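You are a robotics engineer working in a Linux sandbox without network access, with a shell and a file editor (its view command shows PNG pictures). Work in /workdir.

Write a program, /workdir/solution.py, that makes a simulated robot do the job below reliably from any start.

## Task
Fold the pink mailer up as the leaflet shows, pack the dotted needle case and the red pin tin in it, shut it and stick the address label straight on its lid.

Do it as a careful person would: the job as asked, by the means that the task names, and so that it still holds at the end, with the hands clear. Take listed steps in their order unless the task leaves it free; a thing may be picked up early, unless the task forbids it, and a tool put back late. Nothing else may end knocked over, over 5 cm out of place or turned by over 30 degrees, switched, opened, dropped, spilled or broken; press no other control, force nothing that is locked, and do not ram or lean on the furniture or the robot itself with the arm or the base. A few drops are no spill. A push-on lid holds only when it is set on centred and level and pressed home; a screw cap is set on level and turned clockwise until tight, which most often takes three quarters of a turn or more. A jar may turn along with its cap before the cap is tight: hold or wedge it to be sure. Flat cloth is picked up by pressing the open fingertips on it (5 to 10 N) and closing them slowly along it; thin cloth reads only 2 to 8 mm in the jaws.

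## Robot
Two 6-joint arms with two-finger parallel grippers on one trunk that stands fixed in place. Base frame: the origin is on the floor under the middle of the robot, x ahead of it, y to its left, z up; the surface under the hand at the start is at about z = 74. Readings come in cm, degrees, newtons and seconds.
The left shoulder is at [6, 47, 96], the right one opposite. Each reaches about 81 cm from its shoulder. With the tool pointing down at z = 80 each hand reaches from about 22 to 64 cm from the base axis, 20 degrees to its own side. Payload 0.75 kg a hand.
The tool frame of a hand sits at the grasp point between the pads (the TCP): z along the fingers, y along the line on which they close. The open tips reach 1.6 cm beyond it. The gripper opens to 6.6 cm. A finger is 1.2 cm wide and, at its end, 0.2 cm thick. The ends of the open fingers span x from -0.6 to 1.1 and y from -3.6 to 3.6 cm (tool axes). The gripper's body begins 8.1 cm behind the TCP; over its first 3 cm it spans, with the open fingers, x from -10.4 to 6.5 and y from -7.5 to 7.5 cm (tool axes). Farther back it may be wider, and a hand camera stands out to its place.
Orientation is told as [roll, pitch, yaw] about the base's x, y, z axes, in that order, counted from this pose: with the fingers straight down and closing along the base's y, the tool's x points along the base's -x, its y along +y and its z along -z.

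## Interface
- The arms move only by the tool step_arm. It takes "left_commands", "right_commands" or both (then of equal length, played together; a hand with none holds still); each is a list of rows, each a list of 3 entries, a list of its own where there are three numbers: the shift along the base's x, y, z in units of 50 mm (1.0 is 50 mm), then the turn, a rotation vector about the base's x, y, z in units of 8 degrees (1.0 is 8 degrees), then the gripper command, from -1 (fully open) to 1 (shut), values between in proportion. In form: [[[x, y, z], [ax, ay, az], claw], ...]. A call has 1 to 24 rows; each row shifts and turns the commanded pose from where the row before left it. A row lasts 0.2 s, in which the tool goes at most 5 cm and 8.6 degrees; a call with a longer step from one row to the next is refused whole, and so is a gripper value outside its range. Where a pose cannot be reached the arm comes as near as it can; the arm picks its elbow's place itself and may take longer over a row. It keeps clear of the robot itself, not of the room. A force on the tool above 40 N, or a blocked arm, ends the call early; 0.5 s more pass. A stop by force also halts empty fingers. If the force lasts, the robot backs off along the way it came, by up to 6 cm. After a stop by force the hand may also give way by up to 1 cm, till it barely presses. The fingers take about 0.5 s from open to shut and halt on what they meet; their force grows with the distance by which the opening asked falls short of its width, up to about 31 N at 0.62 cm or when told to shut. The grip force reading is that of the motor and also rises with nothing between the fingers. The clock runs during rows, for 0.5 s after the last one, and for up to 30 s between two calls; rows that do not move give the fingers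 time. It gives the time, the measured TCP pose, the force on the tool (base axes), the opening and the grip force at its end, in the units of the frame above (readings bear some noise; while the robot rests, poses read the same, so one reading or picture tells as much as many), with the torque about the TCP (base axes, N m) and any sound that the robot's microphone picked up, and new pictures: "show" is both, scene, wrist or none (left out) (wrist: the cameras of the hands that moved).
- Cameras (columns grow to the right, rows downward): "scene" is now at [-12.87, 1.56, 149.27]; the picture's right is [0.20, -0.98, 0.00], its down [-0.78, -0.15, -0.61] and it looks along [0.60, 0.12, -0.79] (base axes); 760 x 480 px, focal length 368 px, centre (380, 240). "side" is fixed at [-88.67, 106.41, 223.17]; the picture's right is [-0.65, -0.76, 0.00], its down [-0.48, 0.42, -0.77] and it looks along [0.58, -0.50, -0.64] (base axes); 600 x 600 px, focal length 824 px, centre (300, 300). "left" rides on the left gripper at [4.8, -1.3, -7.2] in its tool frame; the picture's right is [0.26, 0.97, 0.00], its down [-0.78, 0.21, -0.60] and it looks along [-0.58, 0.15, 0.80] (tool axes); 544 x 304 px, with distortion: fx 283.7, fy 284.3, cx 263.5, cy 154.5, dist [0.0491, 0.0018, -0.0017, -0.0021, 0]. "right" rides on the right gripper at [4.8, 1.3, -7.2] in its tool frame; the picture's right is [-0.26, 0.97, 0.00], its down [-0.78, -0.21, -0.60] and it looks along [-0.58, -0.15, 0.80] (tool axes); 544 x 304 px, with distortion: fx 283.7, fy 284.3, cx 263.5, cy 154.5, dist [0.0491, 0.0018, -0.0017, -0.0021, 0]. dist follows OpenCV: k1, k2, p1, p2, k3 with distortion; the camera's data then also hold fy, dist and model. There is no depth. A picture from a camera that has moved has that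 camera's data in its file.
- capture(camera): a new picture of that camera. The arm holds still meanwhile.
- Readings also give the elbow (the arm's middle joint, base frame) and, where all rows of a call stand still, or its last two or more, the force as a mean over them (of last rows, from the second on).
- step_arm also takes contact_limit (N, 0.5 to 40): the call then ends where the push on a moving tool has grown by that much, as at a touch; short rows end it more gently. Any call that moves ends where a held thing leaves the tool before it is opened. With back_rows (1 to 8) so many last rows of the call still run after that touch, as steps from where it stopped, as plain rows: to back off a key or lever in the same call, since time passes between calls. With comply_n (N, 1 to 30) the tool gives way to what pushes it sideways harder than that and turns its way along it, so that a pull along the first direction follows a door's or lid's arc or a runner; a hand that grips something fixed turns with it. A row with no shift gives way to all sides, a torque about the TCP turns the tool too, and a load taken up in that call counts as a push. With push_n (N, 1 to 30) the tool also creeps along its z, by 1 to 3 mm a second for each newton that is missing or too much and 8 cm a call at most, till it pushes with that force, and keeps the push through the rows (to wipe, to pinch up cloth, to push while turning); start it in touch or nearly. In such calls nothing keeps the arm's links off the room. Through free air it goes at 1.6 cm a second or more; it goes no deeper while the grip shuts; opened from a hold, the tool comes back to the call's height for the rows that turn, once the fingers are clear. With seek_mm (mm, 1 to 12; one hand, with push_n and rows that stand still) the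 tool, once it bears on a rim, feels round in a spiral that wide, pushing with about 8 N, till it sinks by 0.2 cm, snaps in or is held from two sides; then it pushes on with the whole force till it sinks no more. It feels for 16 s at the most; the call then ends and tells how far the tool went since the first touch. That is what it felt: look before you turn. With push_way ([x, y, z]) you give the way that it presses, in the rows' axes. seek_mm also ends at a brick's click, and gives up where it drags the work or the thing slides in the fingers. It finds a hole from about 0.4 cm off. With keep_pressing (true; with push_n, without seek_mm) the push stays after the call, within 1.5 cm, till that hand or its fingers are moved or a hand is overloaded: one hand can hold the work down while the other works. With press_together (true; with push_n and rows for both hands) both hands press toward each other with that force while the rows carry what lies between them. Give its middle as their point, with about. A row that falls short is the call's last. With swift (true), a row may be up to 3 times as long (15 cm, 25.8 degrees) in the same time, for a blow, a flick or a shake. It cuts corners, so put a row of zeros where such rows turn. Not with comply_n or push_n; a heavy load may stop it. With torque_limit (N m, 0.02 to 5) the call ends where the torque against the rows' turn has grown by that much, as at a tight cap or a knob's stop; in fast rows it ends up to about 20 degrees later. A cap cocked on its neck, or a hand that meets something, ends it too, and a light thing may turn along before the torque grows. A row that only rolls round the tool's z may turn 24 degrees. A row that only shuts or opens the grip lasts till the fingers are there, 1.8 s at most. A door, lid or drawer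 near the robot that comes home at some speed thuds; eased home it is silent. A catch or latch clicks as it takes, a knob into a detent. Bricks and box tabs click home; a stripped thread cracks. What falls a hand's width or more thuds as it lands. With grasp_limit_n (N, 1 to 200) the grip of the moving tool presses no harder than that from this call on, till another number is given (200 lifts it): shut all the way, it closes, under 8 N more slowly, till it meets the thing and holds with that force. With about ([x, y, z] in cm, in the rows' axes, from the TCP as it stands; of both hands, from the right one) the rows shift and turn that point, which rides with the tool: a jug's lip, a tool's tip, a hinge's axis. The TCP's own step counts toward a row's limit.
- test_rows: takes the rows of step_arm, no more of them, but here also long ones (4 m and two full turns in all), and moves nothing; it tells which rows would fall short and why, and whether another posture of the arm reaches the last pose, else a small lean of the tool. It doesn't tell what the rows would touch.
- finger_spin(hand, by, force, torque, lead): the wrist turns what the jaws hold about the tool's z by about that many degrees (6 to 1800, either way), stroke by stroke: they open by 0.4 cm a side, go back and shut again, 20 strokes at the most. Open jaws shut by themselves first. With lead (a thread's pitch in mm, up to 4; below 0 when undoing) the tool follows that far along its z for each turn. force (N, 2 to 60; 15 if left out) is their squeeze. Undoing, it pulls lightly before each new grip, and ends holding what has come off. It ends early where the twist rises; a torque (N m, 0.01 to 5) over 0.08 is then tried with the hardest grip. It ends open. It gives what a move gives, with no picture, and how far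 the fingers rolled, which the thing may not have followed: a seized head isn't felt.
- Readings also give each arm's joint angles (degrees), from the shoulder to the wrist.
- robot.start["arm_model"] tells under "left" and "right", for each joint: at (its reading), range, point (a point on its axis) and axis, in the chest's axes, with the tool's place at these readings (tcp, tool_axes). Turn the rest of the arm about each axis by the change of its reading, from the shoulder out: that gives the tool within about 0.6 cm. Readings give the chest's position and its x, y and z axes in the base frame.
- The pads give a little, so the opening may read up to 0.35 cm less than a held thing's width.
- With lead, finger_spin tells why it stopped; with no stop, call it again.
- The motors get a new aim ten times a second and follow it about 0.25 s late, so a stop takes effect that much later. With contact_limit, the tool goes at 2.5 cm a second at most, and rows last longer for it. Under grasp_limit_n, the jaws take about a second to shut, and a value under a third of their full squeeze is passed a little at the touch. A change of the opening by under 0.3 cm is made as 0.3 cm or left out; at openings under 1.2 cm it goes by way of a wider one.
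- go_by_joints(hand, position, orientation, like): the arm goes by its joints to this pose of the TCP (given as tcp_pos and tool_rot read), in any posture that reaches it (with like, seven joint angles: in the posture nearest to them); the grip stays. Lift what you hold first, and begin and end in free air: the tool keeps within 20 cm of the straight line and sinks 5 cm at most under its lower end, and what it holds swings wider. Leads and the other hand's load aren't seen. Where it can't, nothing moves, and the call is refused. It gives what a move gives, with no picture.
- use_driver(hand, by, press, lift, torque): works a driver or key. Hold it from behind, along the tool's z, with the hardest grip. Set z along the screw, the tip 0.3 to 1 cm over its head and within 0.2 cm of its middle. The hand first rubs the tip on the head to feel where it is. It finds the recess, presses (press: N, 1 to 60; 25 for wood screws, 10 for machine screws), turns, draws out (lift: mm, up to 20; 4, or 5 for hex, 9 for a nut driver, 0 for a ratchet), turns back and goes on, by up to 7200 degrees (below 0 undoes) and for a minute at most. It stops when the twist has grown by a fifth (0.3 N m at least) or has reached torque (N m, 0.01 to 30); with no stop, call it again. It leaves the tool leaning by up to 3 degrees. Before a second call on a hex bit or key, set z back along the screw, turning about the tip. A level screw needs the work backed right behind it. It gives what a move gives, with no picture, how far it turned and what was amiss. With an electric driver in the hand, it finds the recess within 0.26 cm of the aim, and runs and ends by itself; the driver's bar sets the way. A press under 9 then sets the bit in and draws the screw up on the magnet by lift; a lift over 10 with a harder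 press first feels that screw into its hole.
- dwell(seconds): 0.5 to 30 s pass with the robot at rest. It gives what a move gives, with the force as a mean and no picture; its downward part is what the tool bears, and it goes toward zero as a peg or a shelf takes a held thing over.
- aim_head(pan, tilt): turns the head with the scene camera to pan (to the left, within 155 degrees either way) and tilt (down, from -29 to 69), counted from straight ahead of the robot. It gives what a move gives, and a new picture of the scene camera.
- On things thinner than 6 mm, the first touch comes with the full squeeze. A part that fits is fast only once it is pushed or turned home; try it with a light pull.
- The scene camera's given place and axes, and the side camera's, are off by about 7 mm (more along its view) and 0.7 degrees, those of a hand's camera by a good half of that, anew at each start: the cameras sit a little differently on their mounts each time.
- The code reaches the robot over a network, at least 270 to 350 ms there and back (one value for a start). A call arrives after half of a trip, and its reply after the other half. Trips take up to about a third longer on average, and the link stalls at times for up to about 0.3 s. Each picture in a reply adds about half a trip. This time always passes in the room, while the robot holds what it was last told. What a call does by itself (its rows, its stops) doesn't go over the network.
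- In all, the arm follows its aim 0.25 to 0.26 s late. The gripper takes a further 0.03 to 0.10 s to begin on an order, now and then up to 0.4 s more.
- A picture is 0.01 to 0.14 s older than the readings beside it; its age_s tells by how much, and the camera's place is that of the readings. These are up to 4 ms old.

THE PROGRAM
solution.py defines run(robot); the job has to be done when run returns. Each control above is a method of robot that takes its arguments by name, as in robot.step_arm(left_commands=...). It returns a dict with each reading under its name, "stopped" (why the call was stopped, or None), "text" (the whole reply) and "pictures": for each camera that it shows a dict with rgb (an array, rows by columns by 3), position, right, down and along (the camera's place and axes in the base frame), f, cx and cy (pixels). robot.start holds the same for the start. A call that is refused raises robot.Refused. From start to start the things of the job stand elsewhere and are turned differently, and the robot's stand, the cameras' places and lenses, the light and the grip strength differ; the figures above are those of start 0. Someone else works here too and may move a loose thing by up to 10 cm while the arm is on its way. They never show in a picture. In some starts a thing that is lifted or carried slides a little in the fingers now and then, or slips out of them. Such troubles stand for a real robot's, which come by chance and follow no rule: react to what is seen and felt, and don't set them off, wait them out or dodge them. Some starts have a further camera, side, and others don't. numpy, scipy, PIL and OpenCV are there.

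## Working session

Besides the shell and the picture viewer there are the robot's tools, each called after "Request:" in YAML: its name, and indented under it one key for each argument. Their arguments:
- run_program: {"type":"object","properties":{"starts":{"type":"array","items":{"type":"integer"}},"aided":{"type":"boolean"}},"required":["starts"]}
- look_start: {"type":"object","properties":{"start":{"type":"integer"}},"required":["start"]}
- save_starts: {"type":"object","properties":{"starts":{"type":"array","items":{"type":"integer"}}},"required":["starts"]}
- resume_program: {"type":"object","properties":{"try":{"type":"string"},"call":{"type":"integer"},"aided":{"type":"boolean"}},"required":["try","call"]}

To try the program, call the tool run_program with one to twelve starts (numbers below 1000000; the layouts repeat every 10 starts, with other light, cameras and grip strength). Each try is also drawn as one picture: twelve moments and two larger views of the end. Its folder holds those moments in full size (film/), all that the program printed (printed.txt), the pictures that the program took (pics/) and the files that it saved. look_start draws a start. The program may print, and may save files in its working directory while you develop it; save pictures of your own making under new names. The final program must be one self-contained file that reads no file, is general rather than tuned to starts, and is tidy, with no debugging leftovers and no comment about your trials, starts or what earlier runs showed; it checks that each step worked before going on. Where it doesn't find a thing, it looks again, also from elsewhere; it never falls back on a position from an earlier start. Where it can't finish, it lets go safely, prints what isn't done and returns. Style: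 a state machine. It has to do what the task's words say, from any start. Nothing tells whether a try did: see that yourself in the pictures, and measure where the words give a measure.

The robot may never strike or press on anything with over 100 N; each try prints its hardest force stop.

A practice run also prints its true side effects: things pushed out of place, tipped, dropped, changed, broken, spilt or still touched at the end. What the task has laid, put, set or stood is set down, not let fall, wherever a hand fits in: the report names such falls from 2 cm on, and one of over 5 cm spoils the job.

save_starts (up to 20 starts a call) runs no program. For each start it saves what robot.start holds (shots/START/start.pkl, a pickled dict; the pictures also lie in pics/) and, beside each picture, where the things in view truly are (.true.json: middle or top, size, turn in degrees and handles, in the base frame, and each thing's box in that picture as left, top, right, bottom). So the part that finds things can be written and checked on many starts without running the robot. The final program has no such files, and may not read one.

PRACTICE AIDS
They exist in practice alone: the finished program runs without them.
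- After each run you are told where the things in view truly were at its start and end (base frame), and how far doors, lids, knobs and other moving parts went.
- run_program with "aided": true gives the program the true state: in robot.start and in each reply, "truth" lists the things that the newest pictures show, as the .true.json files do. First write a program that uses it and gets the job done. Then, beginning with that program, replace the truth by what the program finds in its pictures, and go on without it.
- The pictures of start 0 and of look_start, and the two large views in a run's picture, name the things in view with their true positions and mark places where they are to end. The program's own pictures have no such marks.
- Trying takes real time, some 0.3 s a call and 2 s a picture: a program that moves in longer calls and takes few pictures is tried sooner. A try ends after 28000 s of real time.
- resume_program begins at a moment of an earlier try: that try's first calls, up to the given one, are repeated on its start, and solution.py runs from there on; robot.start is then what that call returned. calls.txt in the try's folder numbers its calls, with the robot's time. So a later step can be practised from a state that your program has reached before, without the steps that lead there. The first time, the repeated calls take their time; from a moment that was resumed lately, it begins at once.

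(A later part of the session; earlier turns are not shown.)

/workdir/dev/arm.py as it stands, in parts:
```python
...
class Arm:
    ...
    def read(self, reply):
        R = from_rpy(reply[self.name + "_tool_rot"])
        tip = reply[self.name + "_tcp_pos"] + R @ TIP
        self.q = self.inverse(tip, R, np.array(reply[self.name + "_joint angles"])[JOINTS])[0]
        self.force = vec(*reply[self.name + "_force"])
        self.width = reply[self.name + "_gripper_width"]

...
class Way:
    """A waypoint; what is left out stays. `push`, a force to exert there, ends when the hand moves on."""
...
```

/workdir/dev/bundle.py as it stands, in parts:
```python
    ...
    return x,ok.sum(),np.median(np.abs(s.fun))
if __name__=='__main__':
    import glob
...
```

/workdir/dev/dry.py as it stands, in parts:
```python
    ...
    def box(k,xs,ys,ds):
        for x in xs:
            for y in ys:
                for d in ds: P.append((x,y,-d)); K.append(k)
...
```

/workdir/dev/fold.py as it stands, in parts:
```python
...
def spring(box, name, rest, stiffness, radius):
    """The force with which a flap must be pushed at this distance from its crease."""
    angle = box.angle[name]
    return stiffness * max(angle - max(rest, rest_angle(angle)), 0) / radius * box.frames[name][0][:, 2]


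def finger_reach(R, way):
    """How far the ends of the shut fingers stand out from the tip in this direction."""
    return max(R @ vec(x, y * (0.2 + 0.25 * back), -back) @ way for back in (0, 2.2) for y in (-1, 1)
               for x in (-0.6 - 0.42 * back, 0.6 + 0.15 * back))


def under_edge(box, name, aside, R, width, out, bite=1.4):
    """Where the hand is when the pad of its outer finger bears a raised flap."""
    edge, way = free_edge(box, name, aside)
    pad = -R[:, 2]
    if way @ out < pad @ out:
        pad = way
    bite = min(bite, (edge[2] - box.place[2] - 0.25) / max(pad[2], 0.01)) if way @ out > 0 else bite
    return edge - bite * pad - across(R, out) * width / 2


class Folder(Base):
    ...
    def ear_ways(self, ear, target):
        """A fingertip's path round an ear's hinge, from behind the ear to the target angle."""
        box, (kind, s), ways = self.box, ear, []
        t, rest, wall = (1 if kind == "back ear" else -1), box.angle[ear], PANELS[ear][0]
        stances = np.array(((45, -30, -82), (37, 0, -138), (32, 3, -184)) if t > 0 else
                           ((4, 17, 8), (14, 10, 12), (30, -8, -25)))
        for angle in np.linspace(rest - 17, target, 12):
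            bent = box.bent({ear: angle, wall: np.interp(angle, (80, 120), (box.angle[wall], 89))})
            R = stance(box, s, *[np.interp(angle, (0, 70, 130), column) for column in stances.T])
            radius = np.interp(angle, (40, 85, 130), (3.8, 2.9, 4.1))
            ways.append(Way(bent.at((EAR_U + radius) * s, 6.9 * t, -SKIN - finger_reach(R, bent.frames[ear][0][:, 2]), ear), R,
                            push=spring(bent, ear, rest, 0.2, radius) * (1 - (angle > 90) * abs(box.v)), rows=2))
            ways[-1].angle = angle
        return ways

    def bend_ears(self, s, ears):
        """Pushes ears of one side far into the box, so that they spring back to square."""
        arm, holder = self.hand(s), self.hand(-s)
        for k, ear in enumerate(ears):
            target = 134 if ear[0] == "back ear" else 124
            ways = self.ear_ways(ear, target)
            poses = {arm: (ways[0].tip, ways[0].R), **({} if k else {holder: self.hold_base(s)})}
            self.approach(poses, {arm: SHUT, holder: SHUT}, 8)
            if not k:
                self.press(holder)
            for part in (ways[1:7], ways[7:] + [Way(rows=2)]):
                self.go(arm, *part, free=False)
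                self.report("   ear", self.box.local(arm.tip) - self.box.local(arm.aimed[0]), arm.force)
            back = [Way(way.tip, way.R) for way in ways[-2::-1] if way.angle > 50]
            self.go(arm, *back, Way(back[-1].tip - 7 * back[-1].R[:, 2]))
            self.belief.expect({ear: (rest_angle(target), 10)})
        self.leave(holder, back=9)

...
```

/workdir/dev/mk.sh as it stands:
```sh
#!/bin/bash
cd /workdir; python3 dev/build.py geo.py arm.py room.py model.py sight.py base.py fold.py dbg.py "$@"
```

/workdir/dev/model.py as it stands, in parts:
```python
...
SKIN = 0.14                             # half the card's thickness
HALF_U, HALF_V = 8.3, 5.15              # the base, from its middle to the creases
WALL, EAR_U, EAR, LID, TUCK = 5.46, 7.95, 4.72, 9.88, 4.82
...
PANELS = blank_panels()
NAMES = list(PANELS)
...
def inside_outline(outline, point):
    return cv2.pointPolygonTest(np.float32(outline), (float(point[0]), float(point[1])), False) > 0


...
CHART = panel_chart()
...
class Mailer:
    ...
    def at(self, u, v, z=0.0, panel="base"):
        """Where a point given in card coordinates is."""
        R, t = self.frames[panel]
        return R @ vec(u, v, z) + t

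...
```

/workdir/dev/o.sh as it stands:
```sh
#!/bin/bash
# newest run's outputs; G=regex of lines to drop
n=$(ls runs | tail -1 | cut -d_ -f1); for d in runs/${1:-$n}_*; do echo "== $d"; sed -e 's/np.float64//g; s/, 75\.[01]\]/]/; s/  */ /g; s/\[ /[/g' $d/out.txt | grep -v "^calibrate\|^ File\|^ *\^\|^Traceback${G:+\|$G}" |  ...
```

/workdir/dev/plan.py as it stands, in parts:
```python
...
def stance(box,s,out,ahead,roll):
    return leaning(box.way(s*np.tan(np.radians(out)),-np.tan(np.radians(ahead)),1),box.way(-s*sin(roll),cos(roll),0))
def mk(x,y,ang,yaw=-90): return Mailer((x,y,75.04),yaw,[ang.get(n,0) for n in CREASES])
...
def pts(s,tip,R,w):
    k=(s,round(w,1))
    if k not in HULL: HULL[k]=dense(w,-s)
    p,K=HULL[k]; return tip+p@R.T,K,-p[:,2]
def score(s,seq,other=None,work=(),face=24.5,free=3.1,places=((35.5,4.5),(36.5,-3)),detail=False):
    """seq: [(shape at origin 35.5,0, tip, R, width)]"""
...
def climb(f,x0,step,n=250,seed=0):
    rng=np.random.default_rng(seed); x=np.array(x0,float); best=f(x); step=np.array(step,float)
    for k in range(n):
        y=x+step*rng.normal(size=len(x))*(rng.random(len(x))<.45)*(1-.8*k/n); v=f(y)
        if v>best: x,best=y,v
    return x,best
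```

```bash
cd /workdir; cat tmp/p7.py; cat dev/dry.py
```

```text
exec(open('/workdir/dev/plan.py').read())
t=int(ARGS[0]); kind='back ear' if t>0 else 'front ear'; okind='front ear' if t>0 else 'back ear'
E=np.array([-20,0,25,50,75,100,115,130])
def build(s,other_in):
    ang={'front':82,'back':78,(okind,s):other_in,('inner',s):17}
    return [mk(35.5,0,{**ang,(kind,s):max(e,0)}) for e in E],[mk(35.5,0,{**ang,(kind,s):e}) for e in E]
SH={s:build(s,0 if t>0 else 68) for s in (1,-1)}
def reach(R,n,d): return (np.array([(x,y*(0.2+0.25*d),-d) for y in (-1,1) for x in (-0.6-0.42*d,0.6+0.15*d)])@R.T@n).max()
def seq(s,x):
    out=[]; slope=[]
    for e,b,c in zip(E,*SH[s]):
        a=[np.interp(e,(0,70,130),x[k::3]) for k in range(3)]; R=stance(b,s,*a); n=c.frames[kind,s][0][:,2]
        slope.append((reach(R,n,0)-reach(R,n,3))/3+(.1 if 40<e<120 else 0))
        out.append((b,c.at(s*(7.95+np.interp(e,(40,85,130),(3.8,3.0,4.1))),t*6.9,-SKIN-reach(R,n,0),(kind,s)),R,0))
    return out,min(slope[1:])
def holder(s):
    b=SH[s][0][0]; return pts(-s,b.at(-s*3.9,0,SKIN),stance(b,-s,12,10,0),0)[0]
H={s:holder(s) for s in (1,-1)}
def f(x,detail=False):
    S,sl=seq(1,x); r=score(1,S,H[1],[(kind,1)],free=6,face=25.5,places=((35.5,4.5),(37,-2)),detail=detail)
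    return (r,round(sl,2)) if detail else r-6*max(0,.08-sl)
starts=[[(12,18,0,20,6,0,24,-14,0),(10,22,-20,20,8,-60,26,-8,-140)],[(10,22,0,20,8,60,22,-10,110),(10,24,-90,24,8,-130,26,-8,-170)]][int(ARGS[1])] if t<0 else [(41,-17,-95,37,5,-129,27,12,-182)]
for x0 in starts:
    print('  from',f(np.array(x0),True)); x,b=climb(f,x0,(4,4,12)*3,260); print(x.round(),round(b,2),f(x,True),flush=True)
# dry run: python3 dev/dry.py start  (uses solution.py; perfect robot, belief = expectation)
import sys,pickle,json,glob,numpy as np
from scipy.spatial import cKDTree
from scipy import ndimage
G={}; exec(open('/workdir/solution.py').read(),G); globals().update({k:v for k,v in G.items() if not k.startswith('__')})
np.set_printoptions(precision=1,suppress=True,linewidth=200)
def truth(s):
    T={}
    for k in (s%10,s%10+10):
        for f in glob.glob(f'/workdir/shots/{k}/pics/*.true.json'):
            for t in json.load(open(f))['things']: T[t['name']]=t
    return T
def dense(width,side):
    P=[];K=[]
    def box(k,xs,ys,ds):
        for x in xs:
            for y in ys:
                for d in ds: P.append((x,y,-d)); K.append(k)
    L=lambda a,b:np.linspace(a,b,int(abs(b-a)/.7)+2)
    for d in np.arange(0,9.6,.5):
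        for s in (-1,1): box('tip' if d<3.1 else 'finger',L(-min(.6+.42*d,3.5),min(.6+.15*d,1.7)),s*(width/2+L(0,min(.2+.25*d,2.2))),[d])
    box('rail',L(-3,2.3),L(-7.5,7.5),[9.7,10.8,12])
    box('cube',L(3.7,6.2),L(-1.1,1.1)-1.3*side,[8.3,9.3,10.3])
    for x,d in ((-10.6,12.3),(-9.6,11.9),(-8.7,11.5),(-7.7,12.4),(-6.7,13.4),(-10.2,13.4),(-9.7,14.5),(-7.8,15),(-6,15.5),(-4.7,14)): box('d405',[x],L(-2.3,2.3),[d])
    for a in range(0,360,30): box('wrist',[3.3*cos(a)],[3.3*sin(a)],L(13,24))
    return np.array(P),np.array(K)
DT=[ndimage.distance_transform_edt(np.pad(CHART!=k,300,constant_values=True))/20 for k in range(len(NAMES))]
def to_panels(box,P):
    out=[]
    for k,n in enumerate(NAMES):
        R,t=box.frames[n]; l=(P-t)@R
        r=np.clip(((l[:,1]+12)*20+300.5).astype(int),0,1359); c=np.clip(((l[:,0]+21)*20+300.5).astype(int),0,1439)
        out.append(np.hypot(DT[k][r,c],l[:,2])-SKIN)
    return np.array(out)
def to_box(P,lo,hi): return np.linalg.norm(np.maximum(np.maximum(lo-P,P-hi),0),axis=1)
class Dry:
    class Refused(Exception): pass
    def __init__(s,n):
        s.start=pickle.load(open(f'/workdir/shots/{n}/start.pkl','rb')); s.T=truth(n); s.t=0; s.calls=0
        s.arms={h:Arm(h,s.start) for h in HANDS}; s.cmd={h:a.tcp(a.q) for h,a in s.arms.items()}; s.w={h:6.6 for h in HANDS}
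    def reply(s,dt):
        s.t+=dt+.9; s.calls+=1; s.w={h:max(w,.2) for h,w in s.w.items()}; r=dict(t=s.t,stopped=None,text='',pictures={})
        for h,a in s.arms.items():
            p,R=a.tcp(a.q); M=R@DOWN.T; q=np.zeros(7); q[JOINTS]=a.q
            r.update({h+'_tcp_pos':p,h+'_tool_rot':np.degrees([np.arctan2(M[2,1],M[2,2]),-np.arcsin(M[2,0]),np.arctan2(M[1,0],M[0,0])]),h+'_joint angles':q,h+'_force':[0,0,0],h+'_gripper_width':s.w[h],h+'_gripper_force':0})
        return r
    def step_arm(s,**k):
        for h,a in s.arms.items():
            rows=k.get(h+'_commands',[]); assert len(rows)<=24
            for sh,tw,g in rows:
                assert np.linalg.norm(sh)<=1 and np.linalg.norm(tw)*8<=8.6 and abs(g)<=1,(sh,tw,g)
                p,R=s.cmd[h]; s.cmd[h]=p,R=p+5*np.array(sh),turn(8*np.array(tw))@R; a.q=a.inverse(p+R@TIP,R,a.q)[0]; s.w[h]=(1-g)/2*6.6 if k.get('grasp_limit_n')!=6 else 5.3
        return s.reply(.2*max(len(k.get(h+'_commands',[])) for h in HANDS))
    def dwell(s,seconds): return s.reply(seconds)
    def __getattr__(s,n): return lambda **k:s.reply(.5)
LAST=[None]; _bent=Mailer.bent; _way=Way.__init__; _move=Body.move
def bent(self,a): LAST[0]=_bent(self,a); return LAST[0]
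def way(self,*a,**k): _way(self,*a,**k); self.shape,LAST[0]=LAST[0],None
Mailer.bent=bent; Way.__init__=way
LIM=float(sys.argv[2]) if len(sys.argv)>2 else .6
def move(self,paths,step=3.0,swing=6.0,**k):
    worst={}; f=sys._getframe(1)
    while f.f_code.co_name in('go','travel','touch','approach','leave','hold','press'): f=f.f_back
    def low(key,v,info=''):
        if v<worst.get(key,(1e9,))[0]: worst[key]=(v,info)
    lab=self.robot.T['address label']['centre']; save={a:(a.goal,a.grip,a.push) for a in self.arms}; box=self.box
    for i in range(max(len(w) for w in paths.values())):
        leg={a:w[i:i+1] for a,w in paths.items()}; shapes=[w[0].shape for w in leg.values() if w and w[0].shape is not None]
        if shapes: box=shapes[0]
        rows=self.spread(leg,1.5,6); n=len(next(iter(rows.values())))
        for j in range(n):
            for a in rows:
                tip,R,a.grip,a.push=rows[a][j]; q0=a.goal; a.goal,miss=a.solve(tip,R,a.goal); h=a.name[0]
                low(h+' reach',LIM+.05-miss,f'@{i}'); low(h+' q5',abs(a.goal[4])/20,f'{a.goal} @{i}'); low(h+' limit',np.abs(a.goal[:,None]-a.limits).min()/5,f'{a.goal} @{i}')
            if shapes and j<n-1: continue
            P={}
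            for a in self.arms:
                p,K=dense((1-a.grip)/2*6.6,a.side); tip,R=a.aimed; P[a]=p=tip+p@R.T; h=a.name[0]; m=K!='tip'
                if a not in rows and not shapes: continue
                d=to_panels(box,p[m]); k0,k1=np.unravel_index(d.argmin(),d.shape); low(f'{h} {K[m][k1]}-{NAMES[k0]}',d.min(),f'@{i}')
                low(h+' table',(p[m,2]-box.place[2]+SKIN).min(),f'{K[m][p[m,2].argmin()]}@{i}'); low(h+' tips-table',(p[:,2]-box.place[2]+SKIN).min()+LIM+.15,f'@{i}')
                d=to_box(p[m],vec(lab[0]-1.5,lab[1]-6,0),vec(lab[0]+10.5,lab[1]+6,82.4)); low(h+' feeder',d.min()-.7,f'{K[m][d.argmin()]}@{i}')
                d=to_box(p,vec(-20,-60,70),vec(18,60,83.3)); low(h+' plate',d.min()-.7,f'{K[d.argmin()]}@{i}')
            low('hands',cKDTree(P[self.left]).query(P[self.right])[0].min()-1,f'@{i}')
    for a in self.arms: a.goal,a.grip,a.push=save[a]
    bad=[f'{k} {v:.1f} {i}' for k,(v,i) in worst.items() if v<LIM]
    if bad: print(f'    [{f.f_code.co_name}:{f.f_lineno}]','; '.join(bad))
    LAST[0]=None
    return _move(self,paths,step,swing,**k)
Body.move=move
class V0:
    arm=None
Base.view=lambda s,n:V0()
def observe(self,*a,**k): return 1.0
Belief.observe=observe
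def search(self,view,span=0):
    if not getattr(self,'seen',0): m=ROBOT.T['pink mailer']; self.state[POSE]=*m['centre'][:2],75.04,m['yaw']; self.seen=1
    return 1.0
Belief.search=search
for n in sys.argv[1].split(','):
    print('== start',n); ROBOT=Dry(int(n)); G['DRY']=ROBOT; G['dry_main'](ROBOT); print('sim time',round(ROBOT.t),'calls',ROBOT.calls)
```

```bash
cd /workdir; cat > tmp/p8.py <<'E'
exec(open('/workdir/dev/plan.py').read())
kind='front ear'; t=-1
E=np.array([-20,0,25,50,75,100,115,130])
def build(s):
    ang={'front':82,'back':78,('back ear',s):68,('inner',s):17}
    return [mk(35.5,0,{**ang,(kind,s):max(e,0)}) for e in E],[mk(35.5,0,{**ang,(kind,s):e}) for e in E]
SH={s:build(s) for s in (1,-1)}
FP=np.array([(x,y*(.2+.25*d),-d) for d in np.arange(0,6,.25) for y in(-1,1) for x in np.linspace(-.6-.42*d,.6+.15*d,7)])
def contact(c,s,tip,R):
    Rr,tt=c.frames[kind,s]; l=(tip+FP@R.T-tt)@Rr; k=NAMES.index((kind,s))
    ins=CHART[np.clip(((l[:,1]+12)*20).astype(int),0,759),np.clip(((l[:,0]+21)*20).astype(int),0,839)]==k
    l=l[ins]; near=l[l[:,2]>l[:,2].max()-.12]; j=np.abs(near[:,1]).argmax()
    return l[:,2].max(),abs(near[j,0])-7.95,abs(near[j,1])-5.15
def seq(s,x,rad=(3.8,3.0,4.1)):
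    out=[]; info=[]
    for e,b,c in zip(E,*SH[s]):
        a=[np.interp(e,(0,70,130),x[k::3]) for k in range(3)]; R=stance(b,s,*a); n=c.frames[kind,s][0][:,2]
        tip=c.at(s*(7.95+np.interp(e,(40,85,130),rad)),t*6.9,0,(kind,s)); z,r,h=contact(c,s,tip,R)
        out.append((b,tip-(z+SKIN)*n,R,0)); info.append((e,z,r,h))
    return out,np.array(info)
def holder(s):
    b=SH[s][0][0]; return pts(-s,b.at(-s*3.9,0,SKIN),stance(b,-s,12,10,0),0)[0]
H={s:holder(s) for s in (1,-1)}
def f(x,detail=False):
    S,info=seq(1,x); r=score(1,S,H[1],[(kind,1)],free=6,face=25.5,places=((35.5,4.5),(37,-2)),detail=detail)
    lever=(info[2:5,3]/info[2:5,2]).max()
    return (r,info[1:].T.round(1)) if detail else min(r,.9)-2*lever
if __name__=='__main__':
  for x0 in [(4,17,8,14,10,12,30,-8,-25),(6,10,-119,11,9,-104,16,8,-88),(33,-5,-85)*3,(33,0,-90,30,0,-90,28,-8,-90),(35,0,-120,30,0,-140,28,-8,-170),(35,-5,-60,30,-5,-40,30,-8,-25)]:
    print(x0,*f(np.array(x0),True),sep='\n')
E
time python3 tmp/p8.py
```

```text
(4, 17, 8, 14, 10, 12, 30, -8, -25)
(np.float64(0.8541605386218127), {'q5': 1.1, 'plate': 1.2, 'finger-front': 1.5, 'limit': 2.1, 'hands': 2.4, "tip-('outer', 1)": 2.9})
[[  0.   25.   50.   75.  100.  115.  130. ]
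 [  0.7   0.8   0.8   0.4   0.3   0.5   0.5]
 [  4.4   3.5   3.8   3.9   2.3   3.1   3.9]
 [  3.6   4.2   4.2   3.9   4.1   3.9   2.9]]
(6, 10, -119, 11, 9, -104, 16, 8, -88)
(np.float64(0.9673869158824694), {'plate': 1.2, 'q5': 1.3, 'hands': 2.0, 'finger-front': 2.0, "tip-('back ear', 1)": 2.5, 'limit': 3.2})
[[  0.   25.   50.   75.  100.  115.  130. ]
 [  1.4   1.5   1.3   1.2   1.2   1.2   1.1]
 [  3.    3.6   3.9   2.3   2.9   3.5   4. ]
 [  4.4   4.2   3.9   4.8   4.6   4.3   4.1]]
(33, -5, -85, 33, -5, -85, 33, -5, -85)
(np.float64(0.574430860332212), {"rail-('wing', 1)": 0.6, 'q5': 1.1, 'plate': 2.2, 'feeder': 2.4, "tip-('outer', 1)": 2.7, 'finger-front': 3.2})
[[  0.   25.   50.   75.  100.  115.  130. ]
 [  1.2   1.    0.8   0.6   0.5   0.5   0.5]
 [  4.    4.4   4.2   4.1   3.2   3.7   4.1]
 [  4.1   3.8   3.8   3.8   2.7   2.7   2.9]]
(33, 0, -90, 30, 0, -90, 28, -8, -90)
(np.float64(0.2355690500431096), {"rail-('wing', 1)": 0.3, 'q5': 0.9, 'plate': 1.6, 'feeder': 2.6, "tip-('outer', 1)": 2.7, 'limit': 3.0})
[[  0.   25.   50.   75.  100.  115.  130. ]
 [  1.    0.9   0.8   0.6   0.5   0.5   0.5]
 [  3.7   4.4   4.2   4.    3.3   3.8   4.3]
 [  4.1   3.9   3.8   3.8   3.2   3.2   3.2]]
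(35, 0, -120, 30, 0, -140, 28, -8, -170)
(np.float64(-0.11777085834245976), {"d405-('wing', 1)": -0.1, 'q5': 0.9, 'feeder': 1.3, 'hands': 2.0, 'plate': 2.4, "tip-('outer', 1)": 2.7})
[[  0.   25.   50.   75.  100.  115.  130. ]
 [  1.8   1.2   0.8   0.5   0.3   0.3   0.4]
 [  4.4   4.8   4.1   4.1   4.2   3.2   3.6]
 [  3.8   3.1   3.8   3.8   2.3   2.2   2.2]]
(35, -5, -60, 30, -5, -40, 30, -8, -25)
(np.float64(0.9427546195339042), {'q5': 1.1, 'plate': 1.4, "finger-('back ear', 1)": 1.9, 'finger-front': 1.9, 'limit': 2.1, 'feeder': 2.3})
[[  0.   25.   50.   75.  100.  115.  130. ]
 [  1.1   0.5   0.2   0.3   0.4   0.5   0.5]
 [  4.8   4.6   3.4   2.8   3.1   3.5   3.9]
 [  3.6   3.7   4.3   3.2   2.9   2.9   2.9]]
real	0m2.390s
user	0m2.039s
sys	0m0.401s
```

```bash
cd /workdir; sed -i 's/t\*6.9,0,(kind,s))/t*np.interp(e,(10,85),(6.3,7.0)),0,(kind,s))/; s/rad=(3.8,3.0,4.1)/rad=(4.0,3.3,4.1)/' tmp/p8.py; cat > tmp/p9.py <<'E'
exec(open('/workdir/tmp/p8.py').read().split("if __name__")[0])
for x0 in [[(35,10,-60,33,0,-40,30,-8,-25),(25,25,-20,28,10,-20,30,-8,-25)],[(35,5,-100,30,0,-90,28,-8,-90),(40,0,-30,35,0,-10,30,-8,-10)]][int(ARGS[0])]:
    x,b=climb(f,x0,(4,4,12)*3,300); print(x.round(),round(b,2),*f(x,True),sep='\n',flush=True)
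E
(python3 tmp/p9.py 0 > tmp/o0.txt & python3 tmp/p9.py 1 > tmp/o1.txt; wait); cat tmp/o0.txt tmp/o1.txt
```

```text
[  19.  -11. -121.   52.   -5. -107.   30.   -7.  -33.]
-0.24
(np.float64(0.9118759065952787), {"rail-('wing', 1)": 1.1, 'q5': 1.5, "cube-('inner', 1)": 1.5, 'finger-front': 1.9, 'work': 2.1, 'feeder': 2.1})
[[  0.   25.   50.   75.  100.  115.  130. ]
 [  3.1   1.4   0.6   0.4   0.5   0.5   0.5]
 [  4.    4.7   4.6   4.    3.7   3.9   4. ]
 [  4.    2.6   2.3   2.3   2.5   2.8   3. ]]
[ 25. -15. -26.  28. -14. -15.  25.  -1. -40.]
-0.16
(np.float64(0.9113841019869647), {'limit': 1.4, 'q5': 1.4, 'feeder': 1.5, 'hands': 1.6, 'finger-front': 1.6, "finger-('back ear', 1)": 1.8})
[[  0.   25.   50.   75.  100.  115.  130. ]
 [  2.5   1.1   0.6   0.2   0.4   0.5   0.6]
 [  4.8   4.8   4.7   4.6   3.2   3.6   4.1]
 [  3.6   2.1   2.5   2.4   3.5   4.1   3.8]]
[  39.  -10.  -79.   47.   -3. -133.   36.    1.  -72.]
-0.32
(np.float64(0.899580421407484), {'q5': 1.2, "rail-('wing', 1)": 1.4, 'feeder': 1.4, "tip-('outer', 1)": 2.1, "tip-('back ear', 1)": 2.1, 'plate': 2.5})
[[  0.   25.   50.   75.  100.  115.  130. ]
 [  1.4   1.1   0.6   0.5   0.5   0.5   0.5]
 [  4.1   4.7   4.    3.8   3.7   3.7   3.7]
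 [  3.9   2.9   2.4   2.3   2.5   2.8   3.2]]
[ 32.  -5.   4.  39.   1. -12.  39.  -4.  16.]
-0.88
(np.float64(0.16008247031339828), {'feeder': 0.3, 'limit': 0.8, 'q5': 1.1, 'plate': 1.4, 'finger-front': 1.6, "finger-('back ear', 1)": 1.8})
[[  0.   25.   50.   75.  100.  115.  130. ]
 [  1.5   0.8   0.5   0.3   0.2   0.3   0.4]
 [  4.6   4.7   4.8   4.1   2.9   3.2   3.4]
 [  3.7   2.4   2.4   2.    2.3   2.3   2.5]]
```

```bash
cd /workdir; python3 - <<'E'
import re
s=open('dev/fold.py').read()
a=s.index('def finger_reach'); b=s.index('def under_edge')
s=s[:a]+'''def against(box, name, u, v, R):
    """Where the shut fingers go to touch a panel's outer face, their tip before the point (u, v)."""
    axes = box.frames[name][0]
    fingers = np.array([(x, y * (0.2 + 0.25 * back), -back) for back in np.arange(0, 6, 0.25) for y in (-1, 1)
                        for x in np.linspace(-0.6 - 0.42 * back, 0.6 + 0.15 * back, 7)]) @ R.T @ axes
    reach = max(z for x, y, z in fingers if inside_outline(PANELS[name][3], (u + x, v + y)))
    return box.at(u, v, -SKIN - reach, name)


'''+s[b:]
a=s.index('        stances = np.array(((45'); b=s.index('    def bend_ears')
s=s[:a]+'''        stances = np.array(((43, -22, -90), (37, 3, -132), (30, 6, -182)) if t > 0 else
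                           ((34, -11, -50), (36, -8, -48), (30, -6, -40)))
        for angle in np.linspace(rest - 14, target, 12):
            bent = box.bent({ear: angle, wall: np.interp(angle, (80, 120), (box.angle[wall], 89))})
            R = stance(box, s, *[np.interp(angle, (0, 70, 130), column) for column in stances.T])
            radius, height = np.interp(angle, (30, 85, 130), (3.9, 3.1, 4.1)), np.interp(angle, (10, 85), (1.3, 1.8))
            ways.append(Way(against(bent, ear, (EAR_U + radius) * s, (HALF_V + height) * t, R), R,
                            push=0.7 * spring(bent, ear, rest, 0.2, radius) * (1 - (angle > 90) * abs(box.v)), rows=2))
            ways[-1].angle = angle
        return ways

'''+s[b:]
s=s.replace("for part in (ways[1:7], ways[7:] + [Way(rows=2)]):","for part in (ways[1:5], ways[5:8], ways[8:] + [Way(rows=2)]):")
open('dev/fold.py','w').write(s)
E
dev/mk.sh e24.py runs/032_start6/ck4_71.pkl; python3 dev/dry.py 6 | grep "\[[a-z_]*:\|##\|Err\|line" | tail -32
```

```text
    [bend_ears:1152] l finger-('back ear', -1) 0.3 @3
    [bend_ears:1155] l d405-('wing', -1) 0.6 @0
    [bend_ears:1148] l finger-('front ear', -1) 0.5 @4
    [bend_ears:1152] l finger-('front ear', -1) 0.6 @0
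## stage 5
    [bend_ears:1148] r feeder -0.4 cube@3
    [bend_ears:1152] r finger-('back ear', 1) 0.3 @3
    [bend_ears:1155] r d405-('wing', 1) 0.6 @0
    [bend_ears:1148] r finger-('front ear', 1) 0.5 @4
    [bend_ears:1152] r finger-('front ear', 1) 0.6 @0
## stage 6
    [raise_side:1179] hands 0.1 @5
    [roll_side:1201] hands 0.6 @1
    [roll_side:1203] l finger-('rim', -1) 0.4 @0; l finger-('outer', -1) -0.0 @1
    [roll_side:1211] l finger-('front ear', -1) 0.4 @0
    [roll_side:1212] l finger-('front ear', -1) 0.4 @0
## stage 7
    [raise_side:1176] l finger-('inner', -1) 0.5 @4
    [raise_side:1177] l finger-('inner', -1) 0.5 @0
    [raise_side:1177] l finger-('inner', -1) 0.5 @0
    [raise_side:1177] l finger-('inner', -1) 0.5 @0
    [raise_side:1177] l finger-('inner', -1) 0.5 @0
    [raise_side:1177] l finger-('inner', -1) 0.5 @0
    [raise_side:1179] l finger-('inner', -1) 0.5 @0
    [raise_side:1179] l finger-('inner', -1) 0.5 @0; hands 0.1 @5
    [roll_side:1199] l finger-('inner', -1) 0.5 @0
    [roll_side:1199] l finger-('inner', -1) 0.5 @0
    [roll_side:1199] l finger-('inner', -1) 0.5 @0
    [roll_side:1201] l finger-('inner', -1) 0.5 @0; hands 0.6 @1
    [roll_side:1203] r finger-('rim', 1) 0.4 @0; r finger-('outer', 1) -0.0 @1
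    [roll_side:1211] r finger-('front ear', 1) 0.4 @0
    [roll_side:1212] r finger-('front ear', 1) 0.4 @0
```

```bash
cd /workdir; sed -i 's/((43, -22, -90), (37, 3, -132), (30, 6, -182))/((38, -20, -105), (37, 3, -132), (30, 6, -182))/' dev/fold.py; dev/mk.sh e24.py runs/032_start6/ck4_71.pkl; python3 dev/dry.py 6 | grep "\[[a-z_]*:\|##\|Err\|line" | grep -A7 "stage [45]"
```

```text
## stage 4
    [bend_ears:1152] l finger-('back ear', -1) 0.3 @3
    [bend_ears:1155] l d405-('wing', -1) 0.6 @0
    [bend_ears:1148] l finger-('front ear', -1) 0.5 @4
    [bend_ears:1152] l finger-('front ear', -1) 0.6 @0
## stage 5
    [bend_ears:1152] r finger-('back ear', 1) 0.3 @3
    [bend_ears:1155] r d405-('wing', 1) 0.6 @0
    [bend_ears:1148] r finger-('front ear', 1) 0.5 @4
    [bend_ears:1152] r finger-('front ear', 1) 0.6 @0
## stage 6
    [raise_side:1179] hands 0.1 @5
    [roll_side:1201] hands 0.6 @1
```

Request:
resume_program:
  try: "032_start6"
  call: 71
  aided: true

```text
start 6: the program ran to its end; ended at 403 s after 61 calls; force stops 0; side effects: order box right side is still touched; order box right inner is still touched; picture: runs/035_start6/film.png
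truly, at the start (base frame, cm): pink mailer middle [29.6, -3.6, 75.0], turned -91.0 degrees; dotted needle case middle [46.8, 23.9, 75.7], turned -99.0 degrees; pink mailer inside top [30.0, -3.6, 75.2], turned -91.0 degrees; red pin tin middle [29.1, 20.5, 75.7], turned -108.0 degrees; address label middle [36.5, -32.8, 82.4], turned -91.0 degrees; pink mailer right outer wall middle [29.4, -14.7, 75.0], turned to 0.0 degrees (shut 90.0, open 0.0); pink mailer right back ear middle [37.1, -14.0, 75.0], turned to 0.0 degrees (shut 90.0, open 0.0); pink mailer right wall top middle [29.3, -17.8, 75.0], turned to -0.0 degrees (shut 90.0, open 0.0); pink mailer right inner wall middle [29.2, -20.8, 75.0], turned to -0.0 degrees (shut 90.0, open 0.0); pink mailer back wall middle [37.5, -3.8, 75.0], turned to -0.0 degrees (shut 90.0, open 0.0); black project board middle [36.6, -3.7, 74.4], turned -91.0 degrees; pink mailer right front ear middle [21.6, -13.6, 75.0], turned to -0.0 degrees (shut 90.0, open 0.0); pink mailer right lid wing middle [45.1, -13.1, 75.0], turned to 0.0 degrees (shut 90.0, open 0.0); pink mailer left inner wall middle [30.0, 13.6, 75.0], turned to -0.0 degrees (shut 90.0, open 0.0); pink mailer left wall top middle [30.0, 10.6, 75.0], turned to -0.0 degrees (shut 90.0, open 0.0); pink mailer left outer wall middle [29.9, 7.5, 75.0], turned to 0.0 degrees (shut 90.0, open 0.0)
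truly, at the end (base frame, cm): pink mailer middle [32.8, -1.7, 75.0], turned -81.0 degrees; dotted needle case middle [46.9, 23.9, 75.7], turned -99.0 degrees; pink mailer inside top [33.2, -1.6, 75.2], turned -81.0 degrees; red pin tin middle [29.0, 21.7, 75.7], turned -98.0 degrees; address label middle [36.6, -32.8, 82.4], turned -91.0 degrees; pink mailer right inner wall middle [33.8, -8.1, 79.0], turned to 121.0 degrees (shut 90.0, open 0.0); pink mailer right wall top middle [34.1, -9.8, 80.9], turned to 22.7 degrees (shut 90.0, open 0.0); pink mailer right outer wall middle [34.1, -9.9, 77.8], turned to 89.8 degrees (shut 90.0, open 0.0); pink mailer right front ear middle [30.0, -10.2, 78.3], turned to 89.4 degrees (shut 90.0, open 0.0); pink mailer right back ear middle [38.1, -8.9, 78.3], turned to 89.5 degrees (shut 90.0, open 0.0); pink mailer left inner wall middle [30.9, 10.5, 81.7], turned to 56.3 degrees (shut 90.0, open 0.0); pink mailer left wall top middle [30.9, 11.0, 78.9], turned to 8.8 degrees (shut 90.0, open 0.0); black project board middle [36.7, -3.8, 74.4], turned -91.0 degrees; pink mailer front wall middle [26.7, -2.6, 77.6], turned to 67.5 degrees (shut 90.0, open 0.0); pink mailer back wall middle [39.0, -0.7, 77.6], turned to 66.3 degrees (shut 90.0, open 0.0); pink mailer left outer wall middle [31.2, 8.7, 76.8], turned to 40.3 degrees (shut 90.0, open 0.0)
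truly, parts that move: pink mailer right outer wall turns from 90 (shut) to 0 (open) degrees: 0 at the start, 0 to 92.9 on the way, 89.8 at the end; pink mailer right back ear turns from 90 (shut) to 0 (open) degrees: 0 at the start, -4.1 to 130.5 on the way, 89.5 at the end; pink mailer right wall top turns from 90 (shut) to 0 (open) degrees: -0 at the start, -0 to 27.6 on the way, 22.7 at the end; pink mailer right inner wall turns from 90 (shut) to 0 (open) degrees: -0 at the start, -0 to 125.1 on the way, 121 at the end; pink mailer back wall turns from 90 (shut) to 0 (open) degrees: -0 at the start, -0 to 77.9 on the way, 66.3 at the end; pink mailer right front ear turns from 90 (shut) to 0 (open) degrees: -0 at the start, -10.9 to 125.3 on the way, 89.4 at the end; pink mailer right lid wing turns from 90 (shut) to 0 (open) degrees: 0 at the start, 0 to 0.7 on the way, 0.6 at the end; pink mailer left inner wall turns from 90 (shut) to 0 (open) degrees: -0 at the start, -0 to 124.7 on the way, 56.3 at the end
```

```bash
cd /workdir; dev/o.sh
```

```text
== runs/035_start6
model restored 4 71 247.1 247.1
## stage 4
 press [0. 0. -9.6] [-5.6 -8.5 22. ] | M[36.0, -1.8]-85/0 BW=76 FW=81 LBE=4 LIW=16 RBE=-4 RFE=-11
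 ear [-0.07 -0.26 -0.06] [1.9 -0.5 -2.5] | M[36.0, -1.8]-85/0 BW=76 FW=81 LBE=46 LIW=16 RBE=-4 RFE=-11
 ear [-0.04 -0.29 -0.1 ] [-1.7 3. 0.4] | M[36.0, -1.8]-85/0 BW=74 FW=81 LBE=81 LFE=-9 LIW=16 RFE=-11
 ear [0.05 -0.28 -0.12] [-2.3 2.6 1.6] | M[36.0, -1.8]-85/0 BW=74 FW=81 LBE=127 LFE=-9 RBE=-4 RFE=-11
 ear [-0.08 -0.04 0.07] [-2. 2.5 0.6] | M[36.0, -1.7]-85/0 BW=73 FW=82 LBE=66 LFE=31 LIW=16 RBE=-4 RFE=-11
 ear [-0.05 0.26 0.02] [-1.7 2.6 1.4] | M[36.0, -1.7]-85/0 BW=73 FW=79 LBE=66 LFE=70 LIW=16 RBE=-4 RFE=-11
 ear [0.08 -0.07 -0.08] [-2.4 2.8 1.3] | M[36.1, -1.7]-85/0 BW=73 FW=78 LBE=66 LFE=124 RBE=-4 RFE=-11
look 0.98 | M[36.1, -1.7]-85/0 LBE=66 LFE=64 LIW=16 RFE=-11 RIW=16
 n 13 t 285 [36.35 -1.87 75.18] -84.9 {'front': 78, 'back': 74, 'lid': -3, 'Ri': 17, 'Rbe': -4, 'Li': 18, 'Lfe': 64, 'Lbe': 66}
## stage 5
 press [0. 0. -8.62] [-5.5 7.1 21.2] | M[36.1, -1.7]-85/0 BW=73 FW=77 LBE=66 LFE=64 RBE=-4 RIW=16
 ear [0.18 -0.14 -0.37] [2.7 0.4 -2.3] | M[36.1, -1.7]-85/0 BW=78 FW=77 LBE=66 LFE=64 RBE=36 RIW=16
 ear [0.01 -0.22 -0.25] [2.7 0.6 -1.7] | M[36.1, -1.7]-85/0 BW=73 FW=77 LBE=66 LFE=64 RBE=77 RIW=16
 ear [-0.33 -0.07 -0.13] [-0.8 -1.9 0.9] | M[36.1, -1.8]-85/0 BW=73 FW=77 LBE=66 LFE=64 RBE=130 RFE=-11
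 ear [-0.24 0. -0.15] [-2. -0.4 -0.5] | M[36.2, -1.8]-85/0 BW=72 FW=81 LBE=66 LFE=64 RBE=68 RFE=39 RIW=16
 ear [-0.23 0.02 -0.23] [-2.2 -3.5 0.4] | M[36.2, -1.8]-85/0 BW=72 FW=79 LBE=66 LFE=64 RBE=68 RFE=75 RIW=16
 ear [-0.34 0.08 -0.24] [-1.6 -1.1 0.6] | M[36.2, -1.8]-85/0 BW=72 FW=78 LBE=66 LFE=64 RBE=68 RFE=125
look 0.98 | M[36.2, -1.8]-85/0 LBE=66 LFE=64 LIW=16 RBE=68 RFE=65 RIW=16
 n 26 t 323 [36.48 -1.96 75.17] -85.0 {'front': 78, 'back': 74, 'lid': -4, 'Ri': 17, 'Rfe': 65, 'Rbe': 67, 'Li': 18, 'Lfe': 63, 'Lbe': 66}
## stage 6
 press [0. 0. -9.52] [-4.2 -5.4 18.2] | M[36.2, -1.8]-85/0 BW=72 FW=77 LBE=66 LFE=64 LIW=16 RBE=68 RFE=65
 raise [0.08 0.01 0.01] [-0.1 0.6 -1.2] | M[36.2, -1.8]-85/0 BW=72 FW=77 LBE=66 LFE=64 LIW=34 LOW=12 LWT=10 RBE=68 RFE=65
 raise [0.01 0.08 -0.25] [-2.3 2.5 3. ] | M[36.2, -1.8]-85/0 BW=67 FW=70 LBE=83 LFE=83 LIW=46 LOW=76 LWT=14 RBE=68 RFE=65
 over [0.02 -0.15 -0.42] [-2.2 4.6 1.4] 5.0 | M[36.2, -1.8]-85/0 BW=66 FW=68 LBE=93 LFE=94 LIW=40 LOW=92 LWT=11 RBE=68 RFE=65
 over [-0.26 -0.11 -0.62] [-2. 3. 3.2] 5.1 | M[36.2, -1.8]-85/0 BW=66 FW=68 LBE=93 LFE=93 LIW=85 LOW=92 LWT=15 RBE=68 RFE=65
 over [-0.08 0.06 -0.25] [-1.8 1.6 3. ] 3.62 | M[36.2, -1.7]-85/0 BW=66 FW=68 LBE=89 LFE=89 LIW=118 LOW=88 LWT=13 RBE=68 RFE=65
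 over [0.63 0.19 0.69] [-2.3 1.4 10.3] 2.65 | M[36.3, -1.7]-85/0 BW=66 FW=68 LBE=90 LFE=90 LIW=125 LOW=90 LWT=21 RFE=65 RIW=16
 squeezed 2.67 | M[36.3, -1.7]-85/0 BW=66 FW=68 LBE=90 LFE=90 LIW=122 LOW=90 LWT=24 RFE=65 RIW=16
 squeezed 2.52 | M[36.3, -1.7]-85/0 BW=66 FW=68 LBE=90 LFE=90 LIW=122 LOW=90 LWT=26 RFE=65 RIW=16
 pressed 2.5 [2.1 -2.8 15.2] | M[36.3, -1.7]-85/0 BW=66 FW=68 LBE=89 LFE=89 LIW=120 LOW=90 LWT=29 RFE=65 RIW=16
look 0.89 | M[32.6, -1.2]-83/0 LBE=68 LFE=69 LIW=71 LOW=49 LWT=13 RBE=68 RFE=65 RIW=16
 n 44 t 365 [32.98 -1.41 75.17] -83.2 {'front': 69, 'back': 68, 'lid': -3, 'Ri': 17, 'Rfe': 65, 'Rbe': 67, 'Lo': 92, 'Lr': 115, 'Li': 89, 'Lfe': 90, 'Lbe': 90}
## stage 7
 press [0. 0. -11.25] [-3.4 3.5 18.9] | M[32.5, -1.5]-82/0 BW=67 FW=68 LBE=66 LFE=64 LIW=81 LOW=42 LWT=14 RIW=16
 raise [-0.07 0.22 0.04] [0.1 -1.1 -2.2] | M[32.6, -1.5]-82/0 BW=67 FW=68 LBE=66 LFE=64 LIW=81 LOW=42 RBE=68 RFE=65 RIW=37 ROW=11 RWT=11
 raise [-0.16 -0.03 -0.14] [0. -2.2 1.7] | M[32.6, -1.5]-82/0 BW=66 FW=68 LBE=66 LFE=64 LIW=81 LOW=42 LWT=14 RIW=40 ROW=80 RWT=12
 over [0.03 -0.05 -0.24] [-2. -3.7 1.7] 5.08 | M[32.6, -1.5]-82/0 BW=66 FW=67 LBE=66 LFE=64 LIW=81 LOW=42 RBE=96 RFE=97 RIW=36 ROW=93 RWT=11
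 over [0.22 0.02 -0.42] [-1.5 -2.4 2.1] 5.08 | M[32.6, -1.5]-82/0 BW=66 FW=67 LBE=66 LFE=64 LIW=82 LOW=42 RBE=94 RFE=95 RIW=79 ROW=92 RWT=15
 over [0.35 0.24 -0.14] [-2.3 -1.2 3.4] 3.6 | M[32.6, -1.5]-82/0 BW=66 FW=67 LBE=66 LFE=64 LIW=82 LOW=42 RBE=88 RFE=88 RIW=117 ROW=88 RWT=13
 over [-0.49 0.35 0.82] [-1.2 -1.2 9.6] 2.52 | M[32.6, -1.5]-82/0 FW=67 LFE=64 LIW=56 LOW=39 LWT=9 RBE=90 RFE=90 RIW=125 ROW=90 RWT=21
 squeezed 2.55 | M[32.6, -1.5]-82/0 BW=66 FW=68 LFE=64 LIW=56 LWT=9 RBE=90 RFE=90 RIW=123 ROW=90 RWT=23
 squeezed 2.38 | M[32.7, -1.5]-82/0 FW=68 LFE=64 LIW=56 LOW=39 LWT=9 RBE=90 RFE=90 RIW=123 ROW=90 RWT=26
 pressed 2.35 [2.9 4.1 15.9] | M[32.6, -1.5]-82/0 FW=68 LFE=64 LIW=56 LOW=39 LWT=9 RBE=90 RFE=89 RIW=122 ROW=90 RWT=28
 ! 61 stopped in row 1 (right hand): the held thing left the tool; the commanded pose is now the measured one
EXC Stopped('stopped in row 1 (right hand): the held thing left the tool; the commanded pose is now the measured one') [('main', 1309), ('<lambda>', 1307), ('side', 1305), ('roll_side', 1212), ('leave
real 342
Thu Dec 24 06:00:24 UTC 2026
```

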